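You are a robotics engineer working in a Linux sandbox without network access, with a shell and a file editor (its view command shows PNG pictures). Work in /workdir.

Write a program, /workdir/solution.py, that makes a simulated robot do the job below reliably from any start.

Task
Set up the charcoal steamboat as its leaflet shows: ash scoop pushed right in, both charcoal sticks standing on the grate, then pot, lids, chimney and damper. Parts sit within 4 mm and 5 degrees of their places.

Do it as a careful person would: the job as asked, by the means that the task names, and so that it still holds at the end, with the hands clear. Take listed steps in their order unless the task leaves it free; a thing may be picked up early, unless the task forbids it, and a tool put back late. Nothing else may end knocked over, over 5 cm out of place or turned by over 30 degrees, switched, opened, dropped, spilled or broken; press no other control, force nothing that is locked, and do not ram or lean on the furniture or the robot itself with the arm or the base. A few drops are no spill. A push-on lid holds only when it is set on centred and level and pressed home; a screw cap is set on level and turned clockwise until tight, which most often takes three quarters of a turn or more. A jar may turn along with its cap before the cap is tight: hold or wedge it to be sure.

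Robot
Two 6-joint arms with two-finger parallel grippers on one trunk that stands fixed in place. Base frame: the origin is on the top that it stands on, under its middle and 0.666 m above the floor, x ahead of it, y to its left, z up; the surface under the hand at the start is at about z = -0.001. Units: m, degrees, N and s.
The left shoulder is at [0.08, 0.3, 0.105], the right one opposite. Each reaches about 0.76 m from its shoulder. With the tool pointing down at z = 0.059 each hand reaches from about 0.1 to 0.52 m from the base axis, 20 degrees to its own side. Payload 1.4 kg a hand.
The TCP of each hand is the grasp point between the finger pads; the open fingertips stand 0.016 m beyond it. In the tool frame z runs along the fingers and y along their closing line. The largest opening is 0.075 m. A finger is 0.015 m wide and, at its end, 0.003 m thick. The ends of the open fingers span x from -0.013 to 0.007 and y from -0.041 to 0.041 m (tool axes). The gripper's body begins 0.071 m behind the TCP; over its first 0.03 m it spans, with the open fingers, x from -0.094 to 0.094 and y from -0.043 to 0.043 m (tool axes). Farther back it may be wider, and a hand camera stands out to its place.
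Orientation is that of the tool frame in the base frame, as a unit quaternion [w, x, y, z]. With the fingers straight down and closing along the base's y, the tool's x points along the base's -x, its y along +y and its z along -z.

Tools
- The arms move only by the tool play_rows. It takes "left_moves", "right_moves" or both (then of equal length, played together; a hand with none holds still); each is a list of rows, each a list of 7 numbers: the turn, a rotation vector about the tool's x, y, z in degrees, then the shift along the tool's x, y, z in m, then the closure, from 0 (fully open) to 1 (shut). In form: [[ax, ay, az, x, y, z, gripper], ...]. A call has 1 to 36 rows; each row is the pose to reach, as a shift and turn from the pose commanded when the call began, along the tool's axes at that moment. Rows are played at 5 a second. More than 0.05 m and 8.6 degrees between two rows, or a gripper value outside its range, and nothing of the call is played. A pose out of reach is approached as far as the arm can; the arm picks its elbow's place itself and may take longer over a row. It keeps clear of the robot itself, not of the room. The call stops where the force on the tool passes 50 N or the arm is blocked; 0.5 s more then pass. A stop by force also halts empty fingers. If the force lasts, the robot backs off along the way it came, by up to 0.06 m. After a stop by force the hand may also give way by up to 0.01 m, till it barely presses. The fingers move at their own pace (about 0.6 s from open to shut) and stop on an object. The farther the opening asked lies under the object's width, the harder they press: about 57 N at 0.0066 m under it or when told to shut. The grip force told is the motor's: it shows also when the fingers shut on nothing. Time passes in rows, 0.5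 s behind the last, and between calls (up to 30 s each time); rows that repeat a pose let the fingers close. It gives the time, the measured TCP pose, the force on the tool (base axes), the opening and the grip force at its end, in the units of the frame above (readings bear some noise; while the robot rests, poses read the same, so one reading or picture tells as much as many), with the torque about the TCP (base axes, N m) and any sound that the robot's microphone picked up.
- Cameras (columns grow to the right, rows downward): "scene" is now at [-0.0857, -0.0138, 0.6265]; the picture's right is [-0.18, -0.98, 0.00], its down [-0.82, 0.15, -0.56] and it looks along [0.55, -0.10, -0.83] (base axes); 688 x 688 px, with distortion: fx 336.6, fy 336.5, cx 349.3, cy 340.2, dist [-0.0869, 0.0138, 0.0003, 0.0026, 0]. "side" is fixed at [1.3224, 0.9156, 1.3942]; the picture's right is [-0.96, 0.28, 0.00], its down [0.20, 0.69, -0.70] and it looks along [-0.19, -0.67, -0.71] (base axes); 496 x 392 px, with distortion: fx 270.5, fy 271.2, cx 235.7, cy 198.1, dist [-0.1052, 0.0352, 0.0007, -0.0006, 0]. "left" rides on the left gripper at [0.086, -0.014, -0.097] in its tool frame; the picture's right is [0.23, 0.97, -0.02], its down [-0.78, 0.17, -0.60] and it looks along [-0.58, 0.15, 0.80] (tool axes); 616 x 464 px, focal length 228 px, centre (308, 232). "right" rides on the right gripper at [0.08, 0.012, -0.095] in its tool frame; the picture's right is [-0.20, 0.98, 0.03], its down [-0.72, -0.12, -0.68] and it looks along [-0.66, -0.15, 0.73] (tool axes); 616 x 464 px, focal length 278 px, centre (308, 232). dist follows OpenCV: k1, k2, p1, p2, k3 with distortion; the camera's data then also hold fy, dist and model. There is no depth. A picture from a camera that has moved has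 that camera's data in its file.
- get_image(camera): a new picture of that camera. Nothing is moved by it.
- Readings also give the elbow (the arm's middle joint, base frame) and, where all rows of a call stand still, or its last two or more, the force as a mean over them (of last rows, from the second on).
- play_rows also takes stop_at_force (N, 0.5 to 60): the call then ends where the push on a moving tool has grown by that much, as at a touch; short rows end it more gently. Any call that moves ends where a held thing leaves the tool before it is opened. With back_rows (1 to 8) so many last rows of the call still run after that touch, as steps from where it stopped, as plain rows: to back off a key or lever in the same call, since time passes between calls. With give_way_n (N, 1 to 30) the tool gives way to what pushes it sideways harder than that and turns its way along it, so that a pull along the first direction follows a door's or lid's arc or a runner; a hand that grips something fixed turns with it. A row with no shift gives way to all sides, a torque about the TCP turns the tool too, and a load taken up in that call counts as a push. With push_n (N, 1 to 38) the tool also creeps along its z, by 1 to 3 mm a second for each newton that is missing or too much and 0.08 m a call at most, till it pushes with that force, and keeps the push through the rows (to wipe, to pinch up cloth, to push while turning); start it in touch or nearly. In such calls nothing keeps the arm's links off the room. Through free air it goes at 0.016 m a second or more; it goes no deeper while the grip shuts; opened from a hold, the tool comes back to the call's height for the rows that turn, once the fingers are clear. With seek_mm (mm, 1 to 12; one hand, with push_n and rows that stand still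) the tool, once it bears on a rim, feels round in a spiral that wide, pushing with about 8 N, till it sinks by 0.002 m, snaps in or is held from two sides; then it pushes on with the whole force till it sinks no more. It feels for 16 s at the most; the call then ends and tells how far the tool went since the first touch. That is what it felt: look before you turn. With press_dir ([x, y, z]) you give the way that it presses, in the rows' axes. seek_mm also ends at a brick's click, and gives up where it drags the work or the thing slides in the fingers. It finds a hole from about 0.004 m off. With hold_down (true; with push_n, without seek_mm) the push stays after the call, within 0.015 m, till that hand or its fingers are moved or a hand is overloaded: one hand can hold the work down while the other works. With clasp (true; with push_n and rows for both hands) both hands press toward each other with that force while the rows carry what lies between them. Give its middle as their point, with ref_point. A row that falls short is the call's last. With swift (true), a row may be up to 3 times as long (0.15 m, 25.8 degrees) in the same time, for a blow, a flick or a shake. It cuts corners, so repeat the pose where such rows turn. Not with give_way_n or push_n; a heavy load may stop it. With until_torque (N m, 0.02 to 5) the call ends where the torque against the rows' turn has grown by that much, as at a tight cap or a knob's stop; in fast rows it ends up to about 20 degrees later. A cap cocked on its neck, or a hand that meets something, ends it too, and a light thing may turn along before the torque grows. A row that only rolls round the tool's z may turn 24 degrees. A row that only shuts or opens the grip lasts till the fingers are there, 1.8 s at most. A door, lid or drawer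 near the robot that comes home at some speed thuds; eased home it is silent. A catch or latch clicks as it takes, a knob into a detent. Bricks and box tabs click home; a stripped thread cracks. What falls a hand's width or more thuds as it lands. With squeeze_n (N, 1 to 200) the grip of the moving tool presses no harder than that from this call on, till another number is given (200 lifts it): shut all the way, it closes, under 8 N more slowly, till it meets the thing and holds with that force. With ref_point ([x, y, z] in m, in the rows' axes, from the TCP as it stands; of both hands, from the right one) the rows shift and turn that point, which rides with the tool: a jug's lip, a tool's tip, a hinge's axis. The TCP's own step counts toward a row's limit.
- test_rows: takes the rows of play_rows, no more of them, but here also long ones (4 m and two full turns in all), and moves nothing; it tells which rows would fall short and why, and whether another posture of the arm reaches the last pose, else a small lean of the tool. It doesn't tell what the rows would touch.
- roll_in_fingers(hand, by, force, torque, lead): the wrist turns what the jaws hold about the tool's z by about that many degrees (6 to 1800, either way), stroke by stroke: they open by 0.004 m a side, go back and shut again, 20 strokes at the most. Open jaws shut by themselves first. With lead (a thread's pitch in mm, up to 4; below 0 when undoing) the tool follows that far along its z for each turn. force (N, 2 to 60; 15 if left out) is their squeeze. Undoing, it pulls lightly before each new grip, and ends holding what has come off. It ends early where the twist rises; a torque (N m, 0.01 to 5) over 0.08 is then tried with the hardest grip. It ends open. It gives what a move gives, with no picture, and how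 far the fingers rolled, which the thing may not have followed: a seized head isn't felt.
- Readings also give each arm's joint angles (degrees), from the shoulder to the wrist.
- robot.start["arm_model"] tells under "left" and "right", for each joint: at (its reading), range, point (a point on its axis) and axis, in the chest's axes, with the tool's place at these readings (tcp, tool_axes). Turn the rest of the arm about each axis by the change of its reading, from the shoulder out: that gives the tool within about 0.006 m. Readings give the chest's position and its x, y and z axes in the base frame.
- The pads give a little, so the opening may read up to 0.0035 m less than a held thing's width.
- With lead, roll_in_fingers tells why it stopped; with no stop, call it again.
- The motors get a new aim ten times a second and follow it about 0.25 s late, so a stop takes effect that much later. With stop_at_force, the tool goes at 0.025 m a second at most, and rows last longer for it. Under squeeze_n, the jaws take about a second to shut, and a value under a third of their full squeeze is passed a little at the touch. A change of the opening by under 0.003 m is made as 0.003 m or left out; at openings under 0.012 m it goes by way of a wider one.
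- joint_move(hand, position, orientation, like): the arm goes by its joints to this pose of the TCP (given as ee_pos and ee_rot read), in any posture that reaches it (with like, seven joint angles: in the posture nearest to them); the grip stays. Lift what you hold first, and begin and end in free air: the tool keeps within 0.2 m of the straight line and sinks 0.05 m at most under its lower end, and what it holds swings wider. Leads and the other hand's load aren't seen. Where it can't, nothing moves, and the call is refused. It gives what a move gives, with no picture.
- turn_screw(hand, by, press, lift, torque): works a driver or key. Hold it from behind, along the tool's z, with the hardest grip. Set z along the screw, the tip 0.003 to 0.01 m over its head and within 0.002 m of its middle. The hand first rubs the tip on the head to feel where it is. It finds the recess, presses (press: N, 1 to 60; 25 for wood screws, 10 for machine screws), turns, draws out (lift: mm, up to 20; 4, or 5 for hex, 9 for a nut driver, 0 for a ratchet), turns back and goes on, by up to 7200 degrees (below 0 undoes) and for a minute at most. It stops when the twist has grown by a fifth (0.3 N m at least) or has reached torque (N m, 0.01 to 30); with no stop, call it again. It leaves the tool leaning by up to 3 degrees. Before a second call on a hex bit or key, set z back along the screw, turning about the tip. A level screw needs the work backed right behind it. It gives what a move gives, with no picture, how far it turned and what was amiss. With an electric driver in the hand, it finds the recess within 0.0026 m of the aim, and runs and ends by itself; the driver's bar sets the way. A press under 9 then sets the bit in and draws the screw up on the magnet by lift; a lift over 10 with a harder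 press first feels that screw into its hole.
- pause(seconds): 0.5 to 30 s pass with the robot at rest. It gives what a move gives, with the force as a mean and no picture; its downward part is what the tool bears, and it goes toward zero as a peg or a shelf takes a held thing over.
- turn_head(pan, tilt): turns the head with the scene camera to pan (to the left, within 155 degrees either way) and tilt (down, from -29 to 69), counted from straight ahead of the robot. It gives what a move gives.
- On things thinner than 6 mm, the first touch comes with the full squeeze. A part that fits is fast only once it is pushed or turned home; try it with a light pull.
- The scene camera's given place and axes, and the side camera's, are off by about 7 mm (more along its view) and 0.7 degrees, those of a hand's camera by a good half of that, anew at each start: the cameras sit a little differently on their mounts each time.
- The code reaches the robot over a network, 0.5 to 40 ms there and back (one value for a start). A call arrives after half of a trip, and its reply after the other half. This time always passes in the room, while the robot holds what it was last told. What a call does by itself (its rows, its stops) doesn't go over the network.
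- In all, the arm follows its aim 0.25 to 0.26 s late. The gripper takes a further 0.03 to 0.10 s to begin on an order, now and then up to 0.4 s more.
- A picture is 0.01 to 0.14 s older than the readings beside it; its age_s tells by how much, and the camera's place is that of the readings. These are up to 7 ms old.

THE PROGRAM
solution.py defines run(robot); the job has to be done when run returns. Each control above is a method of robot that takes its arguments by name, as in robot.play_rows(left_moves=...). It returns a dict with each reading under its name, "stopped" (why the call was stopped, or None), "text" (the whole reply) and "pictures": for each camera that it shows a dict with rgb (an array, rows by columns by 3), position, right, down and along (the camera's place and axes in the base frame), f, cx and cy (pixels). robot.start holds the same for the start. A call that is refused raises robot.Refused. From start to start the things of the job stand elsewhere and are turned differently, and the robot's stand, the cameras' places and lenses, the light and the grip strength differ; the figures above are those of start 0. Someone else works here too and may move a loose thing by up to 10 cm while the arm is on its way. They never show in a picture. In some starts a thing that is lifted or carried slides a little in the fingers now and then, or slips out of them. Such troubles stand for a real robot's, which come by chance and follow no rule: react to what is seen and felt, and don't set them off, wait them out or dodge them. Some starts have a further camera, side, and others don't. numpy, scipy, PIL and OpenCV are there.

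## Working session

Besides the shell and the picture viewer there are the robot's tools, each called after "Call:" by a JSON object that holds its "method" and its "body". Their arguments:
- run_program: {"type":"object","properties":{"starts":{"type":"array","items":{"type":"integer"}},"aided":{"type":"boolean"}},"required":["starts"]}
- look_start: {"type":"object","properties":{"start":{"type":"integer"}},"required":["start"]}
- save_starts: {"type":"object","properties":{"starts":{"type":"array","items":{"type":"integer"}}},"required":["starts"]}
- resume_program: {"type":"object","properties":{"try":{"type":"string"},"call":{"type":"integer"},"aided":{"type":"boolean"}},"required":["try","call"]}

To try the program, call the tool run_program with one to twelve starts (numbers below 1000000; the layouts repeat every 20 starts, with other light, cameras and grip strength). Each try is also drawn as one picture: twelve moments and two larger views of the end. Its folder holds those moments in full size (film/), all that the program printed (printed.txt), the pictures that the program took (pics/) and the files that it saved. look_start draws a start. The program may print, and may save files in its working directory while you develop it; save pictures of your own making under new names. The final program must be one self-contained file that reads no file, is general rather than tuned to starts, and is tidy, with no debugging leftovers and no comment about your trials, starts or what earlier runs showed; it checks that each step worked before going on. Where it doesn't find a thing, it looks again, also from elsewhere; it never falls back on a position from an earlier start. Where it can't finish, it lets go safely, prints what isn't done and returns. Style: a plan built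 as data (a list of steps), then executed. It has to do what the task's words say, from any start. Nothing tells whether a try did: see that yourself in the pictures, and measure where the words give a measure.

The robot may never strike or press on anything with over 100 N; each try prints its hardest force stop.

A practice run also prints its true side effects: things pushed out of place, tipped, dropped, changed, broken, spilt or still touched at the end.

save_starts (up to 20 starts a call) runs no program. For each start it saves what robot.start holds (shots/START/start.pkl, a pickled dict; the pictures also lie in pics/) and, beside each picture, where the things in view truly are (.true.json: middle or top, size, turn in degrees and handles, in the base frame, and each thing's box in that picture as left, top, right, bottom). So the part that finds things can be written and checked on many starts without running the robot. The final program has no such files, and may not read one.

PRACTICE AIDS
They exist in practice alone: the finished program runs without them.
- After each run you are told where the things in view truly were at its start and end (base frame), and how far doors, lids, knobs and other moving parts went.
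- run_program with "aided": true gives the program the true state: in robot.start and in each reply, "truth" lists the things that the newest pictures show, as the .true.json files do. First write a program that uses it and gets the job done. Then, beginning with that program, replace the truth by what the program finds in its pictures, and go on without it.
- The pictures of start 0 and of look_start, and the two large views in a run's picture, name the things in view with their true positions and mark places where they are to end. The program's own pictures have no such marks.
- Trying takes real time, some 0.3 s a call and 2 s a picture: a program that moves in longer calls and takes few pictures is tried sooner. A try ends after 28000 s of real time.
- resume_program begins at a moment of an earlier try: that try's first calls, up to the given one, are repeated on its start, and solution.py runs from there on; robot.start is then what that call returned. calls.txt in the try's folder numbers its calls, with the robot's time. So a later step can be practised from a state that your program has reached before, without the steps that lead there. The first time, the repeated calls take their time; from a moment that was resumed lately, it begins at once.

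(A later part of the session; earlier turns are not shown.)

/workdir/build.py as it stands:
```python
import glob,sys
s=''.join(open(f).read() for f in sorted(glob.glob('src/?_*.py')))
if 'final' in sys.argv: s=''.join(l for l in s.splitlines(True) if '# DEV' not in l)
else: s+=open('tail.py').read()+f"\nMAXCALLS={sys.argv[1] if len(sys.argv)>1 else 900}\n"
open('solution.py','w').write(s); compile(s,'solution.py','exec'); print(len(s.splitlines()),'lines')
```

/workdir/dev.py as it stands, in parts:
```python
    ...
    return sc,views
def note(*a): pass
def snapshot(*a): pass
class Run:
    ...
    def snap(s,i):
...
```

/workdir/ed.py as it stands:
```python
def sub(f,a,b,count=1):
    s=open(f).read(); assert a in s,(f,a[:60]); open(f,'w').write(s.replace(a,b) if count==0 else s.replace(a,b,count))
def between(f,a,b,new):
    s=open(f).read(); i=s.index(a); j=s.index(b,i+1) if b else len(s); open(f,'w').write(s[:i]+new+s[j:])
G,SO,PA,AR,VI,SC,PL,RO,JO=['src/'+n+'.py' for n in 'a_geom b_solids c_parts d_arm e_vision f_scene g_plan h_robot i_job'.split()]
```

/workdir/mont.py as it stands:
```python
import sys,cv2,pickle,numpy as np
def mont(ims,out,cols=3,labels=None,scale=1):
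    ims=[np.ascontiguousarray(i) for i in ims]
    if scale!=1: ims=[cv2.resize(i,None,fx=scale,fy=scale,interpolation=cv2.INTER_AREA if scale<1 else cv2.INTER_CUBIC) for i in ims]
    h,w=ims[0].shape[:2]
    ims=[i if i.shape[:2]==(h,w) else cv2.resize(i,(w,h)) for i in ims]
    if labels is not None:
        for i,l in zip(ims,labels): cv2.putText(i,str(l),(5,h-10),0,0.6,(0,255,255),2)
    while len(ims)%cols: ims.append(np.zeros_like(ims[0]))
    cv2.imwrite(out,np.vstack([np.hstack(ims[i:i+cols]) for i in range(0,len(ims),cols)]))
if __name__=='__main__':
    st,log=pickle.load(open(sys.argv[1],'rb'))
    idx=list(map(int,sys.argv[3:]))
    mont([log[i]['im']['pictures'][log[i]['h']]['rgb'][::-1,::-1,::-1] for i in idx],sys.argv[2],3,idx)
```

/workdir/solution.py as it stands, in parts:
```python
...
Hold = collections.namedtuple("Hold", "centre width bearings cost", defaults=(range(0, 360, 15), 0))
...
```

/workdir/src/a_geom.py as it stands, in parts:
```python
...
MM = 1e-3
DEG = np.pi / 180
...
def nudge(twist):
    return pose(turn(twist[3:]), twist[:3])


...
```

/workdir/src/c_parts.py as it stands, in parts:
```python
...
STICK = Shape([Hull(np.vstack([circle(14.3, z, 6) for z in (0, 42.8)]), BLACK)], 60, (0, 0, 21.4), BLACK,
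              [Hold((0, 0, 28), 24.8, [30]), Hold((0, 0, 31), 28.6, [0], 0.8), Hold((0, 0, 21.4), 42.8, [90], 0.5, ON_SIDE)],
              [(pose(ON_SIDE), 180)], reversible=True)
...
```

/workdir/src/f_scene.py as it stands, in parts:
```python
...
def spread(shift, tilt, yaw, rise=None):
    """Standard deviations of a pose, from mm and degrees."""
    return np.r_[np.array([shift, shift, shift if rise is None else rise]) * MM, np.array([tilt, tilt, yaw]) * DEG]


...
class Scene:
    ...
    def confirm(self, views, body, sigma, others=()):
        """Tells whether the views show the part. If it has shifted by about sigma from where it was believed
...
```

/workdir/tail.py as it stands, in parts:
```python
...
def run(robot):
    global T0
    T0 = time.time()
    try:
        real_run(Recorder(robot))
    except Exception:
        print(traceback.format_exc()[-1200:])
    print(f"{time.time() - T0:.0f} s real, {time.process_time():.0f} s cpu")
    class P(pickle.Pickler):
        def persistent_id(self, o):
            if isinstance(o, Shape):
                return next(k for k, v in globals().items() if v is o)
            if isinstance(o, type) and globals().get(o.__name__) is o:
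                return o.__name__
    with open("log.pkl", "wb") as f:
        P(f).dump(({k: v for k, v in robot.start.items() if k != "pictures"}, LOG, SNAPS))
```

```bash
cd /workdir && python - <<'EOF'
from ed import *
sub(PA,"Hold((0, 0, 31), 28.6, [0], 0.8), Hold((0, 0, 21.4)","Hold((0, 0, 31), 28.6, [0], 0.8), Hold((0, 0, 36), 28.6, [0], 2.2),\n               Hold((0, 0, 21.4)")
EOF
python mock.py 29 32 && python build.py 520 && (nohup sh -c 'for i in $(seq 60); do ps -eo rss,cmd | grep -c "[r]obot_link"; free -m | sed -n 2p; sleep 20; done' > v/mem.txt 2>&1 &)
```

```text
== 29 sc:r20/2v2 gr:r20/0v8 st:l30/2v1 st:l65/9v2 po:l40/1v3 li:r30/0v0 li:r30/1v2 ch:r50/1v2 da:r45/2v1 288s sim 19s
== 32 sc:r-0/4v3 gr:l20/0v1 st:l50/3v1 st:l20/8v2 st:r50/4v3 po:l30/0v3 li:r30/0v1 li:r20/0v2 ch:r40/0v2 da:r40/2v1 333s sim 33s
1733 lines
```

Call:
{"method": "run_program", "body": {"starts": [22,23,24,25,29,31], "aided": true}}

```text
start 22: the program ran to its end; ended at 49 s after 27 calls; force stops 0; side effects: none; picture: runs/013_start22/film.png
truly, at the start (base frame, m): ash scoop middle [0.239, -0.136, 0.023], turned -132.0 degrees; fire grate middle [0.27, 0.118, 0.032], turned -5.0 degrees; charcoal stick middle [0.25, 0.219, 0.03], turned 161.0 degrees; charcoal stick middle [0.278, 0.278, 0.03], turned 99.0 degrees; steamboat pot middle [0.414, 0.183, 0.062], turned 57.0 degrees; half lid middle [0.382, -0.252, 0.022], turned 97.0 degrees; half lid middle [0.268, -0.3, 0.022], turned 79.0 degrees; chimney middle [0.424, -0.109, 0.044], turned 127.0 degrees; damper middle [0.442, -0.016, 0.026], turned 76.0 degrees; oyster sauce bottle middle [0.561, 0.386, 0.124], turned -150.0 degrees; staff t-shirt middle [0.344, 0.465, 0.038],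 its own corners (two of the hem, then the upper outer ends) [[0.256, 0.467, 0.002], [0.355, 0.481, 0.0], [0.256, 0.355, 0.01], [0.286, 0.527, -0.001]], the middle of its top edge [0.442, 0.423, 0.003], 12% lying open; steamboat board middle [0.333, -0.03, 0.004], turned -97.0 degrees; steamboat leaflet middle [0.584, -0.059, 0.125], turned -97.0 degrees; steamboat stand middle [0.284, -0.024, 0.045], turned -97.0 degrees
truly, at the end (base frame, m): ash scoop middle [0.239, -0.136, 0.023], turned -132.0 degrees; fire grate middle [0.27, 0.118, 0.032], turned -5.0 degrees; charcoal stick middle [0.25, 0.219, 0.03], turned 161.0 degrees; charcoal stick middle [0.278, 0.278, 0.03], turned 99.0 degrees; steamboat pot middle [0.414, 0.183, 0.062], turned 57.0 degrees; half lid middle [0.382, -0.252, 0.022], turned 97.0 degrees; half lid middle [0.268, -0.3, 0.022], turned 79.0 degrees; chimney middle [0.424, -0.109, 0.044], turned 127.0 degrees; damper middle [0.442, -0.016, 0.026], turned 76.0 degrees; steamboat stand middle [0.284, -0.024, 0.045], turned -97.0 degrees; steamboat board middle [0.333, -0.03, 0.004], turned -97.0 degrees; steamboat leaflet middle [0.584, -0.059, 0.125], turned -97.0 degrees; oyster sauce bottle middle [0.561, 0.386, 0.124], turned -150.0 degrees
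Traceback (most recent call last):
  File "solution.py", line 1720, in run
    real_run(Recorder(robot))
    ~~~~~~~~^^^^^^^^^^^^^^^^^
  File "solution.py", line 1666, in run
    job.perform(PLAN)
    ~~~~~~~~~~~^^^^^^
  File "solution.py", line 1651, in perform
    self.attempt(step)
    ~~~~~~~~~~~~^^^^^^
  File "solution.py", line 1635, in attempt
    self.fetch(move)
    ~~~~~~~~~~^^^^^^
  File "solution.py", line 1532, in fetch
    self.watch_loose(hand, body)
    ~~~~~~~~~~~~~~~~^^^^^^^^^^^^
  File "solution.py", line 1508, in watch_loose
    if not self.scene.confirm(self.rig.look(hand), body, spread(6, 0.1, 6, 0.2)):
           ~~~~~~~~~~~~~~~~~~^^^^^^^^^^^^^^^^^^^^^^^^^^^^^^^^^^^^^^^^^^^^^^^^^^^
  File "solution.py", line 958, in confirm
    better, T = self.try_poses(views, body, [body.pose, *others * (share < 0.65)], sigma, (16, 10, 6, 3, 2))
                                                         ~~~~~~~^~~~~~~~~~~~~~~~
TypeError: can't multiply sequence by non-int of type 'numpy.bool'

76 s real, 18 s cpu

start 23: the program ran to its end; ended at 65 s after 34 calls; force stops 0; side effects: boat drawer is still touched; picture: runs/013_start23/film.png
truly, at the start (base frame, m): ash scoop middle [0.244, 0.002, 0.02], turned 88.0 degrees; fire grate middle [0.236, 0.297, 0.03], turned 41.0 degrees; charcoal stick middle [0.192, 0.357, 0.028], turned 27.0 degrees; charcoal stick middle [0.202, 0.409, 0.028], turned -78.0 degrees; steamboat pot middle [0.402, 0.319, 0.061], turned -113.0 degrees; half lid middle [0.391, -0.109, 0.02], turned 102.0 degrees; half lid middle [0.283, -0.126, 0.02], turned 87.0 degrees; chimney middle [0.442, 0.03, 0.043], turned 127.0 degrees; damper middle [0.428, 0.109, 0.024], turned -103.0 degrees; steamboat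 board middle [0.334, 0.123, 0.001], turned -92.0 degrees; steamboat stand middle [0.281, 0.125, 0.043], turned -92.0 degrees; steamboat leaflet middle [0.608, 0.119, 0.118], turned -92.0 degrees; staff t-shirt middle [0.3, 0.64, 0.038], its own corners (two of the hem, then the upper outer ends) [[0.208, 0.635, -0.001], [0.31, 0.658, -0.003], [0.219, 0.517, 0.007], [0.234, 0.7, -0.004]], the middle of its top edge [0.406, 0.606, 0.0], 12% lying open
truly, at the end (base frame, m): ash scoop middle [0.244, 0.001, 0.056], turned 89.0 degrees; fire grate middle [0.236, 0.297, 0.03], turned 41.0 degrees; charcoal stick middle [0.192, 0.357, 0.028], turned 27.0 degrees; charcoal stick middle [0.202, 0.409, 0.028], turned -78.0 degrees; steamboat pot middle [0.402, 0.319, 0.061], turned -113.0 degrees; half lid middle [0.391, -0.109, 0.02], turned 102.0 degrees; half lid middle [0.283, -0.126, 0.02], turned 87.0 degrees; chimney middle [0.442, 0.03, 0.043], turned 127.0 degrees; damper middle [0.428, 0.109, 0.024], turned -103.0 degrees; steamboat stand middle [0.281, 0.125, 0.043], turned -92.0 degrees; steamboat board middle [0.334, 0.123, 0.001], turned -92.0 degrees; steamboat leaflet middle [0.608, 0.119, 0.118], turned -92.0 degrees
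Traceback (most recent call last):
  File "solution.py", line 1720, in run
    real_run(Recorder(robot))
    ~~~~~~~~^^^^^^^^^^^^^^^^^
  File "solution.py", line 1666, in run
    job.perform(PLAN)
    ~~~~~~~~~~~^^^^^^
  File "solution.py", line 1651, in perform
    self.attempt(step)
    ~~~~~~~~~~~~^^^^^^
  File "solution.py", line 1635, in attempt
    self.fetch(move)
    ~~~~~~~~~~^^^^^^
  File "solution.py", line 1551, in fetch
    self.watch_held(body, move.width, hand)
    ~~~~~~~~~~~~~~~^^^^^^^^^^^^^^^^^^^^^^^^
  File "solution.py", line 1519, in watch_held
    self.scene.confirm(views, self.stand, spread(6, 0.05, 1, 0.1))
    ~~~~~~~~~~~~~~~~~~^^^^^^^^^^^^^^^^^^^^^^^^^^^^^^^^^^^^^^^^^^^^
  File "solution.py", line 958, in confirm
    better, T = self.try_poses(views, body, [body.pose, *others * (share < 0.65)], sigma, (16, 10, 6, 3, 2))
                                                         ~~~~~~~^~~~~~~~~~~~~~~~
TypeError: can't multiply sequence by non-int of type 'numpy.bool'

95 s real, 21 s cpu

start 24: the program ran to its end; ended at 48 s after 27 calls; force stops 0; side effects: none; picture: runs/013_start24/film.png
truly, at the start (base frame, m): ash scoop middle [0.26, -0.166, 0.015], turned -90.0 degrees; fire grate middle [0.245, 0.082, 0.024], turned -12.0 degrees; charcoal stick middle [0.137, 0.232, 0.003], turned 85.0 degrees; charcoal stick middle [0.23, 0.206, 0.022], turned 100.0 degrees; steamboat pot middle [0.373, 0.162, 0.053], turned 126.0 degrees; half lid middle [0.391, -0.294, 0.015], turned 88.0 degrees; half lid middle [0.28, -0.292, 0.015], turned -89.0 degrees; chimney middle [0.458, -0.131, 0.036], turned 167.0 degrees; damper middle [0.418, -0.069, 0.019], turned 62.0 degrees; staff t-shirt middle [0.275, 0.439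, 0.031], its own corners (two of the hem, then the upper outer ends) [[0.188, 0.429, -0.004], [0.285, 0.456, -0.007], [0.202, 0.318, 0.003], [0.21, 0.493, -0.007]], the middle of its top edge [0.379, 0.409, -0.004], 12% lying open; light soy bottle middle [0.593, -0.425, 0.112], turned 108.0 degrees; steamboat board middle [0.328, -0.054, -0.003], turned -89.0 degrees; steamboat stand middle [0.279, -0.055, 0.037], turned -89.0 degrees; steamboat leaflet middle [0.586, -0.068, 0.106], turned -89.0 degrees
truly, at the end (base frame, m): ash scoop middle [0.26, -0.166, 0.015], turned -90.0 degrees; fire grate middle [0.245, 0.082, 0.024], turned -12.0 degrees; charcoal stick middle [0.137, 0.232, 0.003], turned 85.0 degrees; charcoal stick middle [0.23, 0.206, 0.022], turned 100.0 degrees; steamboat pot middle [0.373, 0.162, 0.053], turned 126.0 degrees; half lid middle [0.391, -0.294, 0.015], turned 88.0 degrees; half lid middle [0.28, -0.292, 0.015], turned -89.0 degrees; chimney middle [0.458, -0.131, 0.036], turned 167.0 degrees; damper middle [0.418, -0.069, 0.019], turned 62.0 degrees; steamboat stand middle [0.279, -0.055, 0.037], turned -89.0 degrees; steamboat board middle [0.328, -0.054, -0.003], turned -89.0 degrees; steamboat leaflet middle [0.586, -0.068, 0.106], turned -89.0 degrees; staff t-shirt middle [0.275, 0.439, 0.031], its own corners (two of the hem, then the upper outer ends) [[0.188, 0.429, -0.004], [0.285, 0.456, -0.007], [0.202, 0.318, 0.003], [0.21, 0.493, -0.007]], the middle of its top edge [0.379, 0.409, -0.004], 12% lying open
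Traceback (most recent call last):
  File "solution.py", line 1720, in run
    real_run(Recorder(robot))
    ~~~~~~~~^^^^^^^^^^^^^^^^^
  File "solution.py", line 1666, in run
    job.perform(PLAN)
    ~~~~~~~~~~~^^^^^^
  File "solution.py", line 1651, in perform
    self.attempt(step)
    ~~~~~~~~~~~~^^^^^^
  File "solution.py", line 1635, in attempt
    self.fetch(move)
    ~~~~~~~~~~^^^^^^
  File "solution.py", line 1532, in fetch
    self.watch_loose(hand, body)
    ~~~~~~~~~~~~~~~~^^^^^^^^^^^^
  File "solution.py", line 1508, in watch_loose
    if not self.scene.confirm(self.rig.look(hand), body, spread(6, 0.1, 6, 0.2)):
           ~~~~~~~~~~~~~~~~~~^^^^^^^^^^^^^^^^^^^^^^^^^^^^^^^^^^^^^^^^^^^^^^^^^^^
  File "solution.py", line 958, in confirm
    better, T = self.try_poses(views, body, [body.pose, *others * (share < 0.65)], sigma, (16, 10, 6, 3, 2))
                                                         ~~~~~~~^~~~~~~~~~~~~~~~
TypeError: can't multiply sequence by non-int of type 'numpy.bool'

60 s real, 18 s cpu

start 25: the program ran to its end; ended at 61 s after 36 calls; force stops 0; side effects: boat drawer is still touched; picture: runs/013_start25/film.png
truly, at the start (base frame, m): ash scoop middle [0.335, -0.103, 0.022], turned 87.0 degrees; fire grate middle [0.289, 0.21, 0.033], turned 22.0 degrees; charcoal stick middle [0.264, 0.353, 0.031], turned 60.0 degrees; charcoal stick middle [0.152, 0.387, 0.018], turned -5.0 degrees; steamboat pot middle [0.447, 0.284, 0.069], turned 91.0 degrees; half lid middle [0.48, -0.227, 0.021], turned -78.0 degrees; half lid middle [0.353, -0.259, 0.021], turned 140.0 degrees; chimney middle [0.519, -0.04, 0.048], turned -5.0 degrees; damper middle [0.485, 0.05, 0.026], turned 61.0 degrees; steamboat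 stand middle [0.338, 0.029, 0.049], turned -87.0 degrees; steamboat board middle [0.393, 0.032, 0.0], turned -87.0 degrees; staff t-shirt middle [0.306, 0.602, 0.042], its own corners (two of the hem, then the upper outer ends) [[0.205, 0.588, -0.003], [0.316, 0.623, -0.005], [0.228, 0.459, 0.006], [0.228, 0.663, -0.006]], the middle of its top edge [0.427, 0.574, -0.002], 12% lying open; steamboat leaflet middle [0.687, 0.048, 0.148], turned -87.0 degrees
truly, at the end (base frame, m): ash scoop middle [0.339, -0.102, 0.059], turned 86.0 degrees; fire grate middle [0.289, 0.21, 0.033], turned 22.0 degrees; charcoal stick middle [0.264, 0.353, 0.031], turned 60.0 degrees; charcoal stick middle [0.152, 0.387, 0.018], turned -5.0 degrees; steamboat pot middle [0.447, 0.284, 0.069], turned 91.0 degrees; half lid middle [0.48, -0.227, 0.021], turned -78.0 degrees; half lid middle [0.353, -0.259, 0.021], turned 140.0 degrees; chimney middle [0.519, -0.04, 0.048], turned -5.0 degrees; damper middle [0.485, 0.05, 0.026], turned 61.0 degrees; steamboat stand middle [0.338, 0.029, 0.049], turned -87.0 degrees; steamboat board middle [0.393, 0.032, 0.0], turned -87.0 degrees; steamboat leaflet middle [0.687, 0.048, 0.148], turned -87.0 degrees
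Traceback (most recent call last):
  File "solution.py", line 1720, in run
    real_run(Recorder(robot))
    ~~~~~~~~^^^^^^^^^^^^^^^^^
  File "solution.py", line 1666, in run
    job.perform(PLAN)
    ~~~~~~~~~~~^^^^^^
  File "solution.py", line 1651, in perform
    self.attempt(step)
    ~~~~~~~~~~~~^^^^^^
  File "solution.py", line 1635, in attempt
    self.fetch(move)
    ~~~~~~~~~~^^^^^^
  File "solution.py", line 1551, in fetch
    self.watch_held(body, move.width, hand)
    ~~~~~~~~~~~~~~~^^^^^^^^^^^^^^^^^^^^^^^^
  File "solution.py", line 1519, in watch_held
    self.scene.confirm(views, self.stand, spread(6, 0.05, 1, 0.1))
    ~~~~~~~~~~~~~~~~~~^^^^^^^^^^^^^^^^^^^^^^^^^^^^^^^^^^^^^^^^^^^^
  File "solution.py", line 958, in confirm
    better, T = self.try_poses(views, body, [body.pose, *others * (share < 0.65)], sigma, (16, 10, 6, 3, 2))
                                                         ~~~~~~~^~~~~~~~~~~~~~~~
TypeError: can't multiply sequence by non-int of type 'numpy.bool'

86 s real, 19 s cpu

start 29: the program ran to its end; ended at 52 s after 27 calls; force stops 0; side effects: none; picture: runs/013_start29/film.png
truly, at the start (base frame, m): ash scoop middle [0.293, -0.25, 0.025], turned 103.0 degrees; fire grate middle [0.251, 0.067, 0.035], turned 174.0 degrees; charcoal stick middle [0.185, 0.195, 0.033], turned -8.0 degrees; charcoal stick middle [0.129, 0.241, 0.013], turned -99.0 degrees; steamboat pot middle [0.425, 0.124, 0.069], turned -106.0 degrees; half lid middle [0.51, -0.396, 0.025], turned 112.0 degrees; half lid middle [0.348, -0.363, 0.025], turned -95.0 degrees; chimney middle [0.488, -0.163, 0.049], turned 115.0 degrees; damper middle [0.524, -0.06, 0.029], turned 1.0 degrees; staff t-shirt middle [0.266, 0.445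, 0.044], its own corners (two of the hem, then the upper outer ends) [[0.17, 0.425, 0.004], [0.276, 0.465, 0.001], [0.198, 0.302, 0.011], [0.188, 0.499, 0.001]], the middle of its top edge [0.385, 0.423, 0.004], 12% lying open; steamboat stand middle [0.325, -0.106, 0.05], turned -84.0 degrees; steamboat board middle [0.378, -0.1, 0.005], turned -84.0 degrees; steamboat leaflet middle [0.661, -0.07, 0.132], turned -84.0 degrees; light soy bottle middle [0.695, -0.485, 0.135], turned -138.0 degrees; food tin middle [0.415, -0.655, 0.059], turned 42.0 degrees; oyster sauce bottle middle [0.174, -0.632, 0.134], turned -153.0 degrees
truly, at the end (base frame, m): ash scoop middle [0.293, -0.25, 0.025], turned 103.0 degrees; fire grate middle [0.251, 0.067, 0.035], turned 174.0 degrees; charcoal stick middle [0.185, 0.195, 0.033], turned -8.0 degrees; charcoal stick middle [0.129, 0.241, 0.013], turned -99.0 degrees; steamboat pot middle [0.425, 0.124, 0.069], turned -106.0 degrees; half lid middle [0.51, -0.396, 0.025], turned 112.0 degrees; half lid middle [0.348, -0.363, 0.025], turned -95.0 degrees; chimney middle [0.488, -0.163, 0.049], turned 115.0 degrees; damper middle [0.524, -0.06, 0.029], turned 1.0 degrees; steamboat stand middle [0.325, -0.106, 0.05], turned -84.0 degrees; steamboat board middle [0.378, -0.1, 0.005], turned -84.0 degrees; steamboat leaflet middle [0.661, -0.07, 0.132], turned -84.0 degrees; food tin middle [0.415, -0.655, 0.059], turned 42.0 degrees; staff t-shirt middle [0.266, 0.445, 0.044], its own corners (two of the hem, then the upper outer ends) [[0.17, 0.425, 0.004], [0.276, 0.465, 0.001], [0.198, 0.302, 0.011], [0.188, 0.499, 0.001]], the middle of its top edge [0.385, 0.423, 0.004], 12% lying open; light soy bottle middle [0.695,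 -0.485, 0.135], turned -138.0 degrees; oyster sauce bottle middle [0.174, -0.632, 0.134], turned -153.0 degrees
Traceback (most recent call last):
  File "solution.py", line 1720, in run
    real_run(Recorder(robot))
    ~~~~~~~~^^^^^^^^^^^^^^^^^
  File "solution.py", line 1666, in run
    job.perform(PLAN)
    ~~~~~~~~~~~^^^^^^
  File "solution.py", line 1651, in perform
    self.attempt(step)
    ~~~~~~~~~~~~^^^^^^
  File "solution.py", line 1635, in attempt
    self.fetch(move)
    ~~~~~~~~~~^^^^^^
  File "solution.py", line 1532, in fetch
    self.watch_loose(hand, body)
    ~~~~~~~~~~~~~~~~^^^^^^^^^^^^
  File "solution.py", line 1508, in watch_loose
    if not self.scene.confirm(self.rig.look(hand), body, spread(6, 0.1, 6, 0.2)):
           ~~~~~~~~~~~~~~~~~~^^^^^^^^^^^^^^^^^^^^^^^^^^^^^^^^^^^^^^^^^^^^^^^^^^^
  File "solution.py", line 958, in confirm
    better, T = self.try_poses(views, body, [body.pose, *others * (share < 0.65)], sigma, (16, 10, 6, 3, 2))
                                                         ~~~~~~~^~~~~~~~~~~~~~~~
TypeError: can't multiply sequence by non-int of type 'numpy.bool'

66 s real, 19 s cpu

start 31: the program ran to its end; ended at 55 s after 27 calls; force stops 0; side effects: none; picture: runs/013_start31/film.png
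truly, at the start (base frame, m): ash scoop middle [0.228, -0.143, 0.02], turned 102.0 degrees; fire grate middle [0.212, 0.179, 0.032], turned -36.0 degrees; charcoal stick middle [0.266, 0.352, 0.029], turned 171.0 degrees; charcoal stick middle [0.126, 0.419, 0.003], turned -125.0 degrees; steamboat pot middle [0.382, 0.229, 0.07], turned 50.0 degrees; half lid middle [0.379, -0.31, 0.019], turned 72.0 degrees; half lid middle [0.237, -0.292, 0.019], turned 37.0 degrees; chimney middle [0.452, -0.101, 0.048], turned 84.0 degrees; damper middle [0.429, -0.023, 0.025], turned 33.0 degrees; staff t-shirt middle [0.315, 0.555, 0.037], its own corners (two of the hem, then the upper outer ends) [[0.216, 0.555, -0.006], [0.327, 0.573, -0.008], [0.22, 0.428, 0.003], [0.249, 0.624, -0.009]], the middle of its top edge [0.427, 0.512, -0.005], 12% lying open; rice wine bottle middle [0.615, 0.498, 0.126], turned -10.0 degrees; steamboat board middle [0.32, -0.004, -0.003], turned -95.0 degrees; steamboat leaflet middle [0.605, -0.029, 0.131], turned -95.0 degrees; steamboat stand middle [0.265, 0.0, 0.048], turned -95.0 degrees
truly, at the end (base frame, m): ash scoop middle [0.228, -0.143, 0.02], turned 102.0 degrees; fire grate middle [0.212, 0.179, 0.032], turned -36.0 degrees; charcoal stick middle [0.266, 0.352, 0.029], turned 171.0 degrees; charcoal stick middle [0.126, 0.419, 0.003], turned -125.0 degrees; steamboat pot middle [0.382, 0.229, 0.07], turned 50.0 degrees; half lid middle [0.379, -0.31, 0.019], turned 72.0 degrees; half lid middle [0.237, -0.292, 0.019], turned 37.0 degrees; chimney middle [0.452, -0.101, 0.048], turned 84.0 degrees; damper middle [0.429, -0.023, 0.025], turned 33.0 degrees; steamboat stand middle [0.265, 0.0, 0.048], turned -95.0 degrees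; steamboat board middle [0.32, -0.004, -0.003], turned -95.0 degrees; steamboat leaflet middle [0.605, -0.029, 0.131], turned -95.0 degrees
Traceback (most recent call last):
  File "solution.py", line 1720, in run
    real_run(Recorder(robot))
    ~~~~~~~~^^^^^^^^^^^^^^^^^
  File "solution.py", line 1666, in run
    job.perform(PLAN)
    ~~~~~~~~~~~^^^^^^
  File "solution.py", line 1651, in perform
    self.attempt(step)
    ~~~~~~~~~~~~^^^^^^
  File "solution.py", line 1635, in attempt
    self.fetch(move)
    ~~~~~~~~~~^^^^^^
  File "solution.py", line 1532, in fetch
    self.watch_loose(hand, body)
    ~~~~~~~~~~~~~~~~^^^^^^^^^^^^
  File "solution.py", line 1508, in watch_loose
    if not self.scene.confirm(self.rig.look(hand), body, spread(6, 0.1, 6, 0.2)):
           ~~~~~~~~~~~~~~~~~~^^^^^^^^^^^^^^^^^^^^^^^^^^^^^^^^^^^^^^^^^^^^^^^^^^^
  File "solution.py", line 958, in confirm
    better, T = self.try_poses(views, body, [body.pose, *others * (share < 0.65)], sigma, (16, 10, 6, 3, 2))
                                                         ~~~~~~~^~~~~~~~~~~~~~~~
TypeError: can't multiply sequence by non-int of type 'numpy.bool'

83 s real, 21 s cpu
```

```bash
cd /workdir && sort v/mem.txt | awk '{print $1,$3}' | sort | uniq | sort -k2 -n | sed -n '1,6p;$p' | tr '\n' ';'; python - <<'EOF'
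from ed import *
sub(SC,'[body.pose, *others * (share < 0.65)]','[body.pose, *(others if share < 0.65 else ())]')
sub('tail.py','print(traceback.format_exc()[-1200:])','print(traceback.format_exc()[-250:]); note(traceback.format_exc())')
sub('dev.py','def note(*a): pass','Body.base=None\ndef note(*a): pass')
EOF
cat > t14.py <<'EOF'
import dev
from dev import *
R=Run(sys.argv[1]); dev.note=lambda *a:print(i,*a); t=time.time()
for i in range(*map(int,sys.argv[2:4])):
    if R.snaps[i][0]!=1: continue
    sc,views=R.snap(i)
    for b in sc.bodies:
        if b.holder:
            slid=[nudge(np.array([x * MM, 0, z * MM, 0, swing * DEG, 0])) @ b.pose for x, z in ((0, 0), (0, 8), (7, 3), (-7, 3)) for swing in (-20, -10, 0, 10, 20)]
            if not sc.confirm(views,b,spread(3,5,5),slid): print(i,'unseen',b.name)
    if not sc.confirm(views,sc.parts['stand'],spread(6,.05,1,.1)): print(i,'stand unseen')
print(time.time()-t)
EOF
python t14.py 010_start23 1 30; python t14.py 010_start21 1 170
```

```text
0 ;12 ;15 ;3 ;9 ;Mem: 314;Mem: 1645;12   regained scoop 0.5989042649415777 0.8472588938032808 [ 0.44  1.39  4.48  5.11 -1.69  0.  ]
14   regained scoop 0.2832345904366011 0.6564756292892892 [-0.21  2.63 13.39 15.    0.35  0.16]
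16   regained scoop 0.4313804587196711 0.6316281453971495 [-0.36  2.53 12.74 15.5   0.69  0.02]
18   regained scoop 0.4193217017316378 0.6323152064358717 [-0.18  2.91 13.5  15.56  0.52 -0.24]
20   regained scoop 0.419675683345225 0.6549193645889911 [-0.3   2.87 13.54 15.82  0.68 -0.24]
22   regained scoop 0.410519737019616 0.6823471286321138 [-0.23  1.89 13.87 15.48  0.5  -0.21]
22   regained stand 0.5344343739495349 0.9037940569789352 [-0.53  1.77  0.03 -0.01  0.01  0.06]
24   regained scoop 0.3492241952928278 0.5540338655658202 [ 0.27  3.62 14.17 15.55 -1.52 -0.41]
24   regained stand 0.04960126244939903 0.9222050757038481 [-0.22 22.24  0.03 -0.01  0.02  0.04]
26 unseen scoop
26 stand unseen
28 unseen scoop
28 stand unseen
10.491965532302856
20.979586124420166
```

```bash
cd /workdir && python build.py 520
```

```text
1733 lines
```

Call:
{"method": "run_program", "body": {"starts": [22,23,24,25,29], "aided": true}}

```text
start 22: the program ran to its end; ended at 529 s after 366 calls; force stops 0; side effects: none; picture: runs/014_start22/film.png
truly, at the start (base frame, m): ash scoop middle [0.239, -0.136, 0.023], turned -132.0 degrees; fire grate middle [0.27, 0.118, 0.032], turned -5.0 degrees; charcoal stick middle [0.25, 0.219, 0.03], turned 161.0 degrees; charcoal stick middle [0.278, 0.278, 0.03], turned 99.0 degrees; steamboat pot middle [0.414, 0.183, 0.062], turned 57.0 degrees; half lid middle [0.382, -0.252, 0.022], turned 97.0 degrees; half lid middle [0.268, -0.3, 0.022], turned 79.0 degrees; chimney middle [0.424, -0.109, 0.044], turned 127.0 degrees; damper middle [0.442, -0.016, 0.026], turned 76.0 degrees; oyster sauce bottle middle [0.561, 0.386, 0.124], turned -150.0 degrees; staff t-shirt middle [0.344, 0.465, 0.038], its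 own corners (two of the hem, then the upper outer ends) [[0.256, 0.467, 0.002], [0.355, 0.481, 0.0], [0.256, 0.355, 0.01], [0.286, 0.527, -0.001]], the middle of its top edge [0.442, 0.423, 0.003], 12% lying open; steamboat board middle [0.333, -0.03, 0.004], turned -97.0 degrees; steamboat leaflet middle [0.584, -0.059, 0.125], turned -97.0 degrees; steamboat stand middle [0.284, -0.024, 0.045], turned -97.0 degrees
truly, at the end (base frame, m): ash scoop middle [0.245, -0.018, 0.034], turned -97.0 degrees; fire grate middle [0.283, -0.025, 0.074], turned -97.0 degrees; charcoal stick middle [0.281, -0.045, 0.077], turned 23.0 degrees; charcoal stick middle [0.287, -0.006, 0.077], turned -36.0 degrees; steamboat pot middle [0.283, -0.023, 0.124], turned 83.0 degrees; half lid middle [0.277, -0.072, 0.142], turned -6.0 degrees; half lid middle [0.29, 0.025, 0.142], turned 173.0 degrees; chimney middle [0.283, -0.023, 0.191], turned 90.0 degrees; damper middle [0.283, -0.024, 0.235], turned 158.0 degrees; staff t-shirt middle [0.344, 0.465, 0.038], its own corners (two of the hem, then the upper outer ends) [[0.256, 0.467, 0.002], [0.355, 0.481, 0.0], [0.256, 0.355, 0.01], [0.286, 0.527, -0.001]], the middle of its top edge [0.442, 0.423, 0.003], 12% lying open; oyster sauce bottle middle [0.561, 0.386, 0.124], turned -150.0 degrees; steamboat stand middle [0.284, -0.024, 0.045], turned -97.0 degrees; steamboat board middle [0.333, -0.03, 0.004], turned -97.0 degrees; folded staff t-shirt middle [0.218, 0.72, 0.026], turned -95.0 degrees; folded staff t-shirt middle [0.212, 0.715, 0.008], turned -98.0 degrees
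Trying again, as the second lid isn't where it was.
The steamboat is set up.
840 s real, 102 s cpu

start 23: the program ran to its end; ended at 523 s after 318 calls; force stops 0; side effects: none; picture: runs/014_start23/film.png
truly, at the start (base frame, m): ash scoop middle [0.244, 0.002, 0.02], turned 88.0 degrees; fire grate middle [0.236, 0.297, 0.03], turned 41.0 degrees; charcoal stick middle [0.192, 0.357, 0.028], turned 27.0 degrees; charcoal stick middle [0.202, 0.409, 0.028], turned -78.0 degrees; steamboat pot middle [0.402, 0.319, 0.061], turned -113.0 degrees; half lid middle [0.391, -0.109, 0.02], turned 102.0 degrees; half lid middle [0.283, -0.126, 0.02], turned 87.0 degrees; chimney middle [0.442, 0.03, 0.043], turned 127.0 degrees; damper middle [0.428, 0.109, 0.024], turned -103.0 degrees; steamboat board middle [0.334, 0.123, 0.001], turned -92.0 degrees; steamboat stand middle [0.281, 0.125, 0.043], turned -92.0 degrees; steamboat leaflet middle [0.608, 0.119, 0.118], turned -92.0 degrees; staff t-shirt middle [0.3, 0.64, 0.038], its own corners (two of the hem, then the upper outer ends) [[0.208, 0.635, -0.001], [0.31, 0.658, -0.003], [0.219, 0.517, 0.007], [0.234, 0.7, -0.004]], the middle of its top edge [0.406, 0.606, 0.0], 12% lying open
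truly, at the end (base frame, m): ash scoop middle [0.244, 0.127, 0.032], turned -92.0 degrees; fire grate middle [0.281, 0.125, 0.074], turned -92.0 degrees; charcoal stick middle [0.279, 0.105, 0.077], turned -152.0 degrees; charcoal stick middle [0.28, 0.143, 0.077], turned 86.0 degrees; steamboat pot middle [0.28, 0.125, 0.126], turned -89.0 degrees; half lid middle [0.28, 0.169, 0.146], turned -177.0 degrees; half lid middle [0.279, 0.077, 0.145], turned -1.0 degrees; chimney middle [0.281, 0.124, 0.196], turned 36.0 degrees; damper middle [0.282, 0.125, 0.241], turned -166.0 degrees; steamboat stand middle [0.281, 0.125, 0.043], turned -92.0 degrees; steamboat board middle [0.334, 0.123, 0.001], turned -92.0 degrees; peanuts jar middle [0.047, 0.554, 0.058], turned 41.0 degrees; staff t-shirt middle [0.3, 0.64, 0.038], its own corners (two of the hem, then the upper outer ends) [[0.208, 0.635, -0.001], [0.31, 0.658, -0.003], [0.219, 0.517, 0.007], [0.234, 0.7, -0.004]], the middle of its top edge [0.406, 0.606, 0.0], 12% lying open; steamboat leaflet middle [0.608, 0.119, 0.118], turned -92.0 degrees
The steamboat is set up.
781 s real, 112 s cpu

start 24: the program ran to its end; ended at 972 s after 521 calls; force stops 0; side effects: none; picture: runs/014_start24/film.png
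truly, at the start (base frame, m): ash scoop middle [0.26, -0.166, 0.015], turned -90.0 degrees; fire grate middle [0.245, 0.082, 0.024], turned -12.0 degrees; charcoal stick middle [0.137, 0.232, 0.003], turned 85.0 degrees; charcoal stick middle [0.23, 0.206, 0.022], turned 100.0 degrees; steamboat pot middle [0.373, 0.162, 0.053], turned 126.0 degrees; half lid middle [0.391, -0.294, 0.015], turned 88.0 degrees; half lid middle [0.28, -0.292, 0.015], turned -89.0 degrees; chimney middle [0.458, -0.131, 0.036], turned 167.0 degrees; damper middle [0.418, -0.069, 0.019], turned 62.0 degrees; staff t-shirt middle [0.275, 0.439, 0.031], its own corners (two of the hem, then the upper outer ends) [[0.188, 0.429, -0.004], [0.285, 0.456, -0.007], [0.202, 0.318, 0.003], [0.21, 0.493, -0.007]], the middle of its top edge [0.379, 0.409, -0.004], 12% lying open; light soy bottle middle [0.593, -0.425, 0.112], turned 108.0 degrees; steamboat board middle [0.328, -0.054, -0.003], turned -89.0 degrees; steamboat stand middle [0.279, -0.055, 0.037], turned -89.0 degrees; steamboat leaflet middle [0.586, -0.068, 0.106], turned -89.0 degrees
truly, at the end (base frame, m): ash scoop middle [0.243, -0.055, 0.026], turned -89.0 degrees; charcoal stick middle [0.279, -0.038, 0.069], turned -28.0 degrees; steamboat pot middle [0.278, -0.055, 0.115], turned 91.0 degrees; half lid middle [0.278, -0.012, 0.133], turned -179.0 degrees; half lid middle [0.279, -0.1, 0.133], turned 1.0 degrees; chimney middle [0.458, -0.131, 0.036], turned 167.0 degrees; damper middle [0.418, -0.069, 0.019], turned 62.0 degrees; steamboat stand middle [0.279, -0.055, 0.037], turned -89.0 degrees; steamboat board middle [0.328, -0.054, -0.003], turned -89.0 degrees; staff t-shirt middle [0.275, 0.439, 0.031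], its own corners (two of the hem, then the upper outer ends) [[0.188, 0.429, -0.004], [0.285, 0.456, -0.007], [0.202, 0.318, 0.003], [0.21, 0.493, -0.007]], the middle of its top edge [0.379, 0.409, -0.004], 12% lying open; steamboat leaflet middle [0.586, -0.068, 0.106], turned -89.0 degrees
Trying again, as the first stick isn't where it was.
Trying again, as the first lid has left the fingers.
Trying again, as the first lid is nowhere to be seen.
Trying again, as the first lid is nowhere to be seen.
Trying again, as the first lid is nowhere to be seen.
Trying again, as the first lid is nowhere to be seen.
Trying again, as the first lid is nowhere to be seen.
ion.py", line 1308, in picture
    return self.robot.get_image(camera=hand)["pictures"][hand]
           ~~~~~~~~~~~~~~~~~~~~^^^^^^^^^^^^^
  File "solution.py", line 1708, in call
    raise RuntimeError("too many calls")
RuntimeError: too many calls

1218 s real, 175 s cpu

start 25: the program ran to its end; ended at 638 s after 422 calls; force stops 0; side effects: none; picture: runs/014_start25/film.png
truly, at the start (base frame, m): ash scoop middle [0.335, -0.103, 0.022], turned 87.0 degrees; fire grate middle [0.289, 0.21, 0.033], turned 22.0 degrees; charcoal stick middle [0.264, 0.353, 0.031], turned 60.0 degrees; charcoal stick middle [0.152, 0.387, 0.018], turned -5.0 degrees; steamboat pot middle [0.447, 0.284, 0.069], turned 91.0 degrees; half lid middle [0.48, -0.227, 0.021], turned -78.0 degrees; half lid middle [0.353, -0.259, 0.021], turned 140.0 degrees; chimney middle [0.519, -0.04, 0.048], turned -5.0 degrees; damper middle [0.485, 0.05, 0.026], turned 61.0 degrees; steamboat stand middle [0.338, 0.029, 0.049], turned -87.0 degrees; steamboat board middle [0.393, 0.032, 0.0], turned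 -87.0 degrees; staff t-shirt middle [0.306, 0.602, 0.042], its own corners (two of the hem, then the upper outer ends) [[0.205, 0.588, -0.003], [0.316, 0.623, -0.005], [0.228, 0.459, 0.006], [0.228, 0.663, -0.006]], the middle of its top edge [0.427, 0.574, -0.002], 12% lying open; steamboat leaflet middle [0.687, 0.048, 0.148], turned -87.0 degrees
truly, at the end (base frame, m): ash scoop middle [0.297, 0.026, 0.035], turned -87.0 degrees; charcoal stick middle [0.339, 0.007, 0.089], turned -27.0 degrees; charcoal stick middle [0.335, 0.05, 0.089], turned 154.0 degrees; steamboat pot middle [0.339, 0.028, 0.145], turned 96.0 degrees; half lid middle [0.342, -0.024, 0.168], turned 3.0 degrees; half lid middle [0.336, 0.08, 0.168], turned -177.0 degrees; chimney middle [0.34, 0.028, 0.228], turned -30.0 degrees; damper middle [0.341, 0.029, 0.281], turned 93.0 degrees; staff t-shirt middle [0.306, 0.602, 0.042], its own corners (two of the hem, then the upper outer ends) [[0.205, 0.588, -0.003], [0.316, 0.623, -0.005], [0.228, 0.459, 0.006], [0.228, 0.663, -0.006]], the middle of its top edge [0.427, 0.574, -0.002], 12% lying open; steamboat stand middle [0.338, 0.029, 0.049], turned -87.0 degrees; steamboat board middle [0.393, 0.032, 0.0], turned -87.0 degrees
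Trying again, as the pot isn't where it was.
The steamboat is set up.
963 s real, 127 s cpu

start 29: the program ran to its end; ended at 659 s after 439 calls; force stops 0; side effects: none; picture: runs/014_start29/film.png
truly, at the start (base frame, m): ash scoop middle [0.293, -0.25, 0.025], turned 103.0 degrees; fire grate middle [0.251, 0.067, 0.035], turned 174.0 degrees; charcoal stick middle [0.185, 0.195, 0.033], turned -8.0 degrees; charcoal stick middle [0.129, 0.241, 0.013], turned -99.0 degrees; steamboat pot middle [0.425, 0.124, 0.069], turned -106.0 degrees; half lid middle [0.51, -0.396, 0.025], turned 112.0 degrees; half lid middle [0.348, -0.363, 0.025], turned -95.0 degrees; chimney middle [0.488, -0.163, 0.049], turned 115.0 degrees; damper middle [0.524, -0.06, 0.029], turned 1.0 degrees; staff t-shirt middle [0.266, 0.445, 0.044], its own corners (two of the hem, then the upper outer ends) [[0.17, 0.425, 0.004], [0.276, 0.465, 0.001], [0.198, 0.302, 0.011], [0.188, 0.499, 0.001]], the middle of its top edge [0.385, 0.423, 0.004], 12% lying open; steamboat stand middle [0.325, -0.106, 0.05], turned -84.0 degrees; steamboat board middle [0.378, -0.1, 0.005], turned -84.0 degrees; steamboat leaflet middle [0.661, -0.07, 0.132], turned -84.0 degrees; light soy bottle middle [0.695, -0.485, 0.135], turned -138.0 degrees; food tin middle [0.415, -0.655, 0.059], turned 42.0 degrees; oyster sauce bottle middle [0.174, -0.632, 0.134], turned -153.0 degrees
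truly, at the end (base frame, m): ash scoop middle [0.283, -0.111, 0.037], turned -84.0 degrees; fire grate middle [0.325, -0.107, 0.083], turned 96.0 degrees; charcoal stick middle [0.327, -0.13, 0.087], turned -81.0 degrees; charcoal stick middle [0.323, -0.086, 0.087], turned 155.0 degrees; steamboat pot middle [0.327, -0.106, 0.14], turned -83.0 degrees; half lid middle [0.321, -0.052, 0.16], turned -173.0 degrees; half lid middle [0.332, -0.156, 0.16], turned 7.0 degrees; chimney middle [0.328, -0.105, 0.216], turned 33.0 degrees; damper middle [0.328, -0.104, 0.265], turned -53.0 degrees; staff t-shirt middle [0.266, 0.445, 0.044], its own corners (two of the hem, then the upper outer ends) [[0.17, 0.425, 0.004], [0.276, 0.465, 0.001], [0.198, 0.302, 0.011], [0.188, 0.499, 0.001]], the middle of its top edge [0.385, 0.423, 0.004], 12% lying open; steamboat stand middle [0.325, -0.106, 0.05], turned -84.0 degrees; oyster sauce bottle middle [0.174, -0.632, 0.134], turned -153.0 degrees; steamboat board middle [0.378, -0.1, 0.005], turned -84.0 degrees; food tin middle [0.415, -0.655, 0.059], turned 42.0 degrees
Trying again, as the pot has left the fingers.
Trying again, as the left hand can't get a view.
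Trying again, as the left hand can't get a view.
Trying again, as the left hand can't get a view.
The steamboat is set up.
1036 s real, 146 s cpu
```

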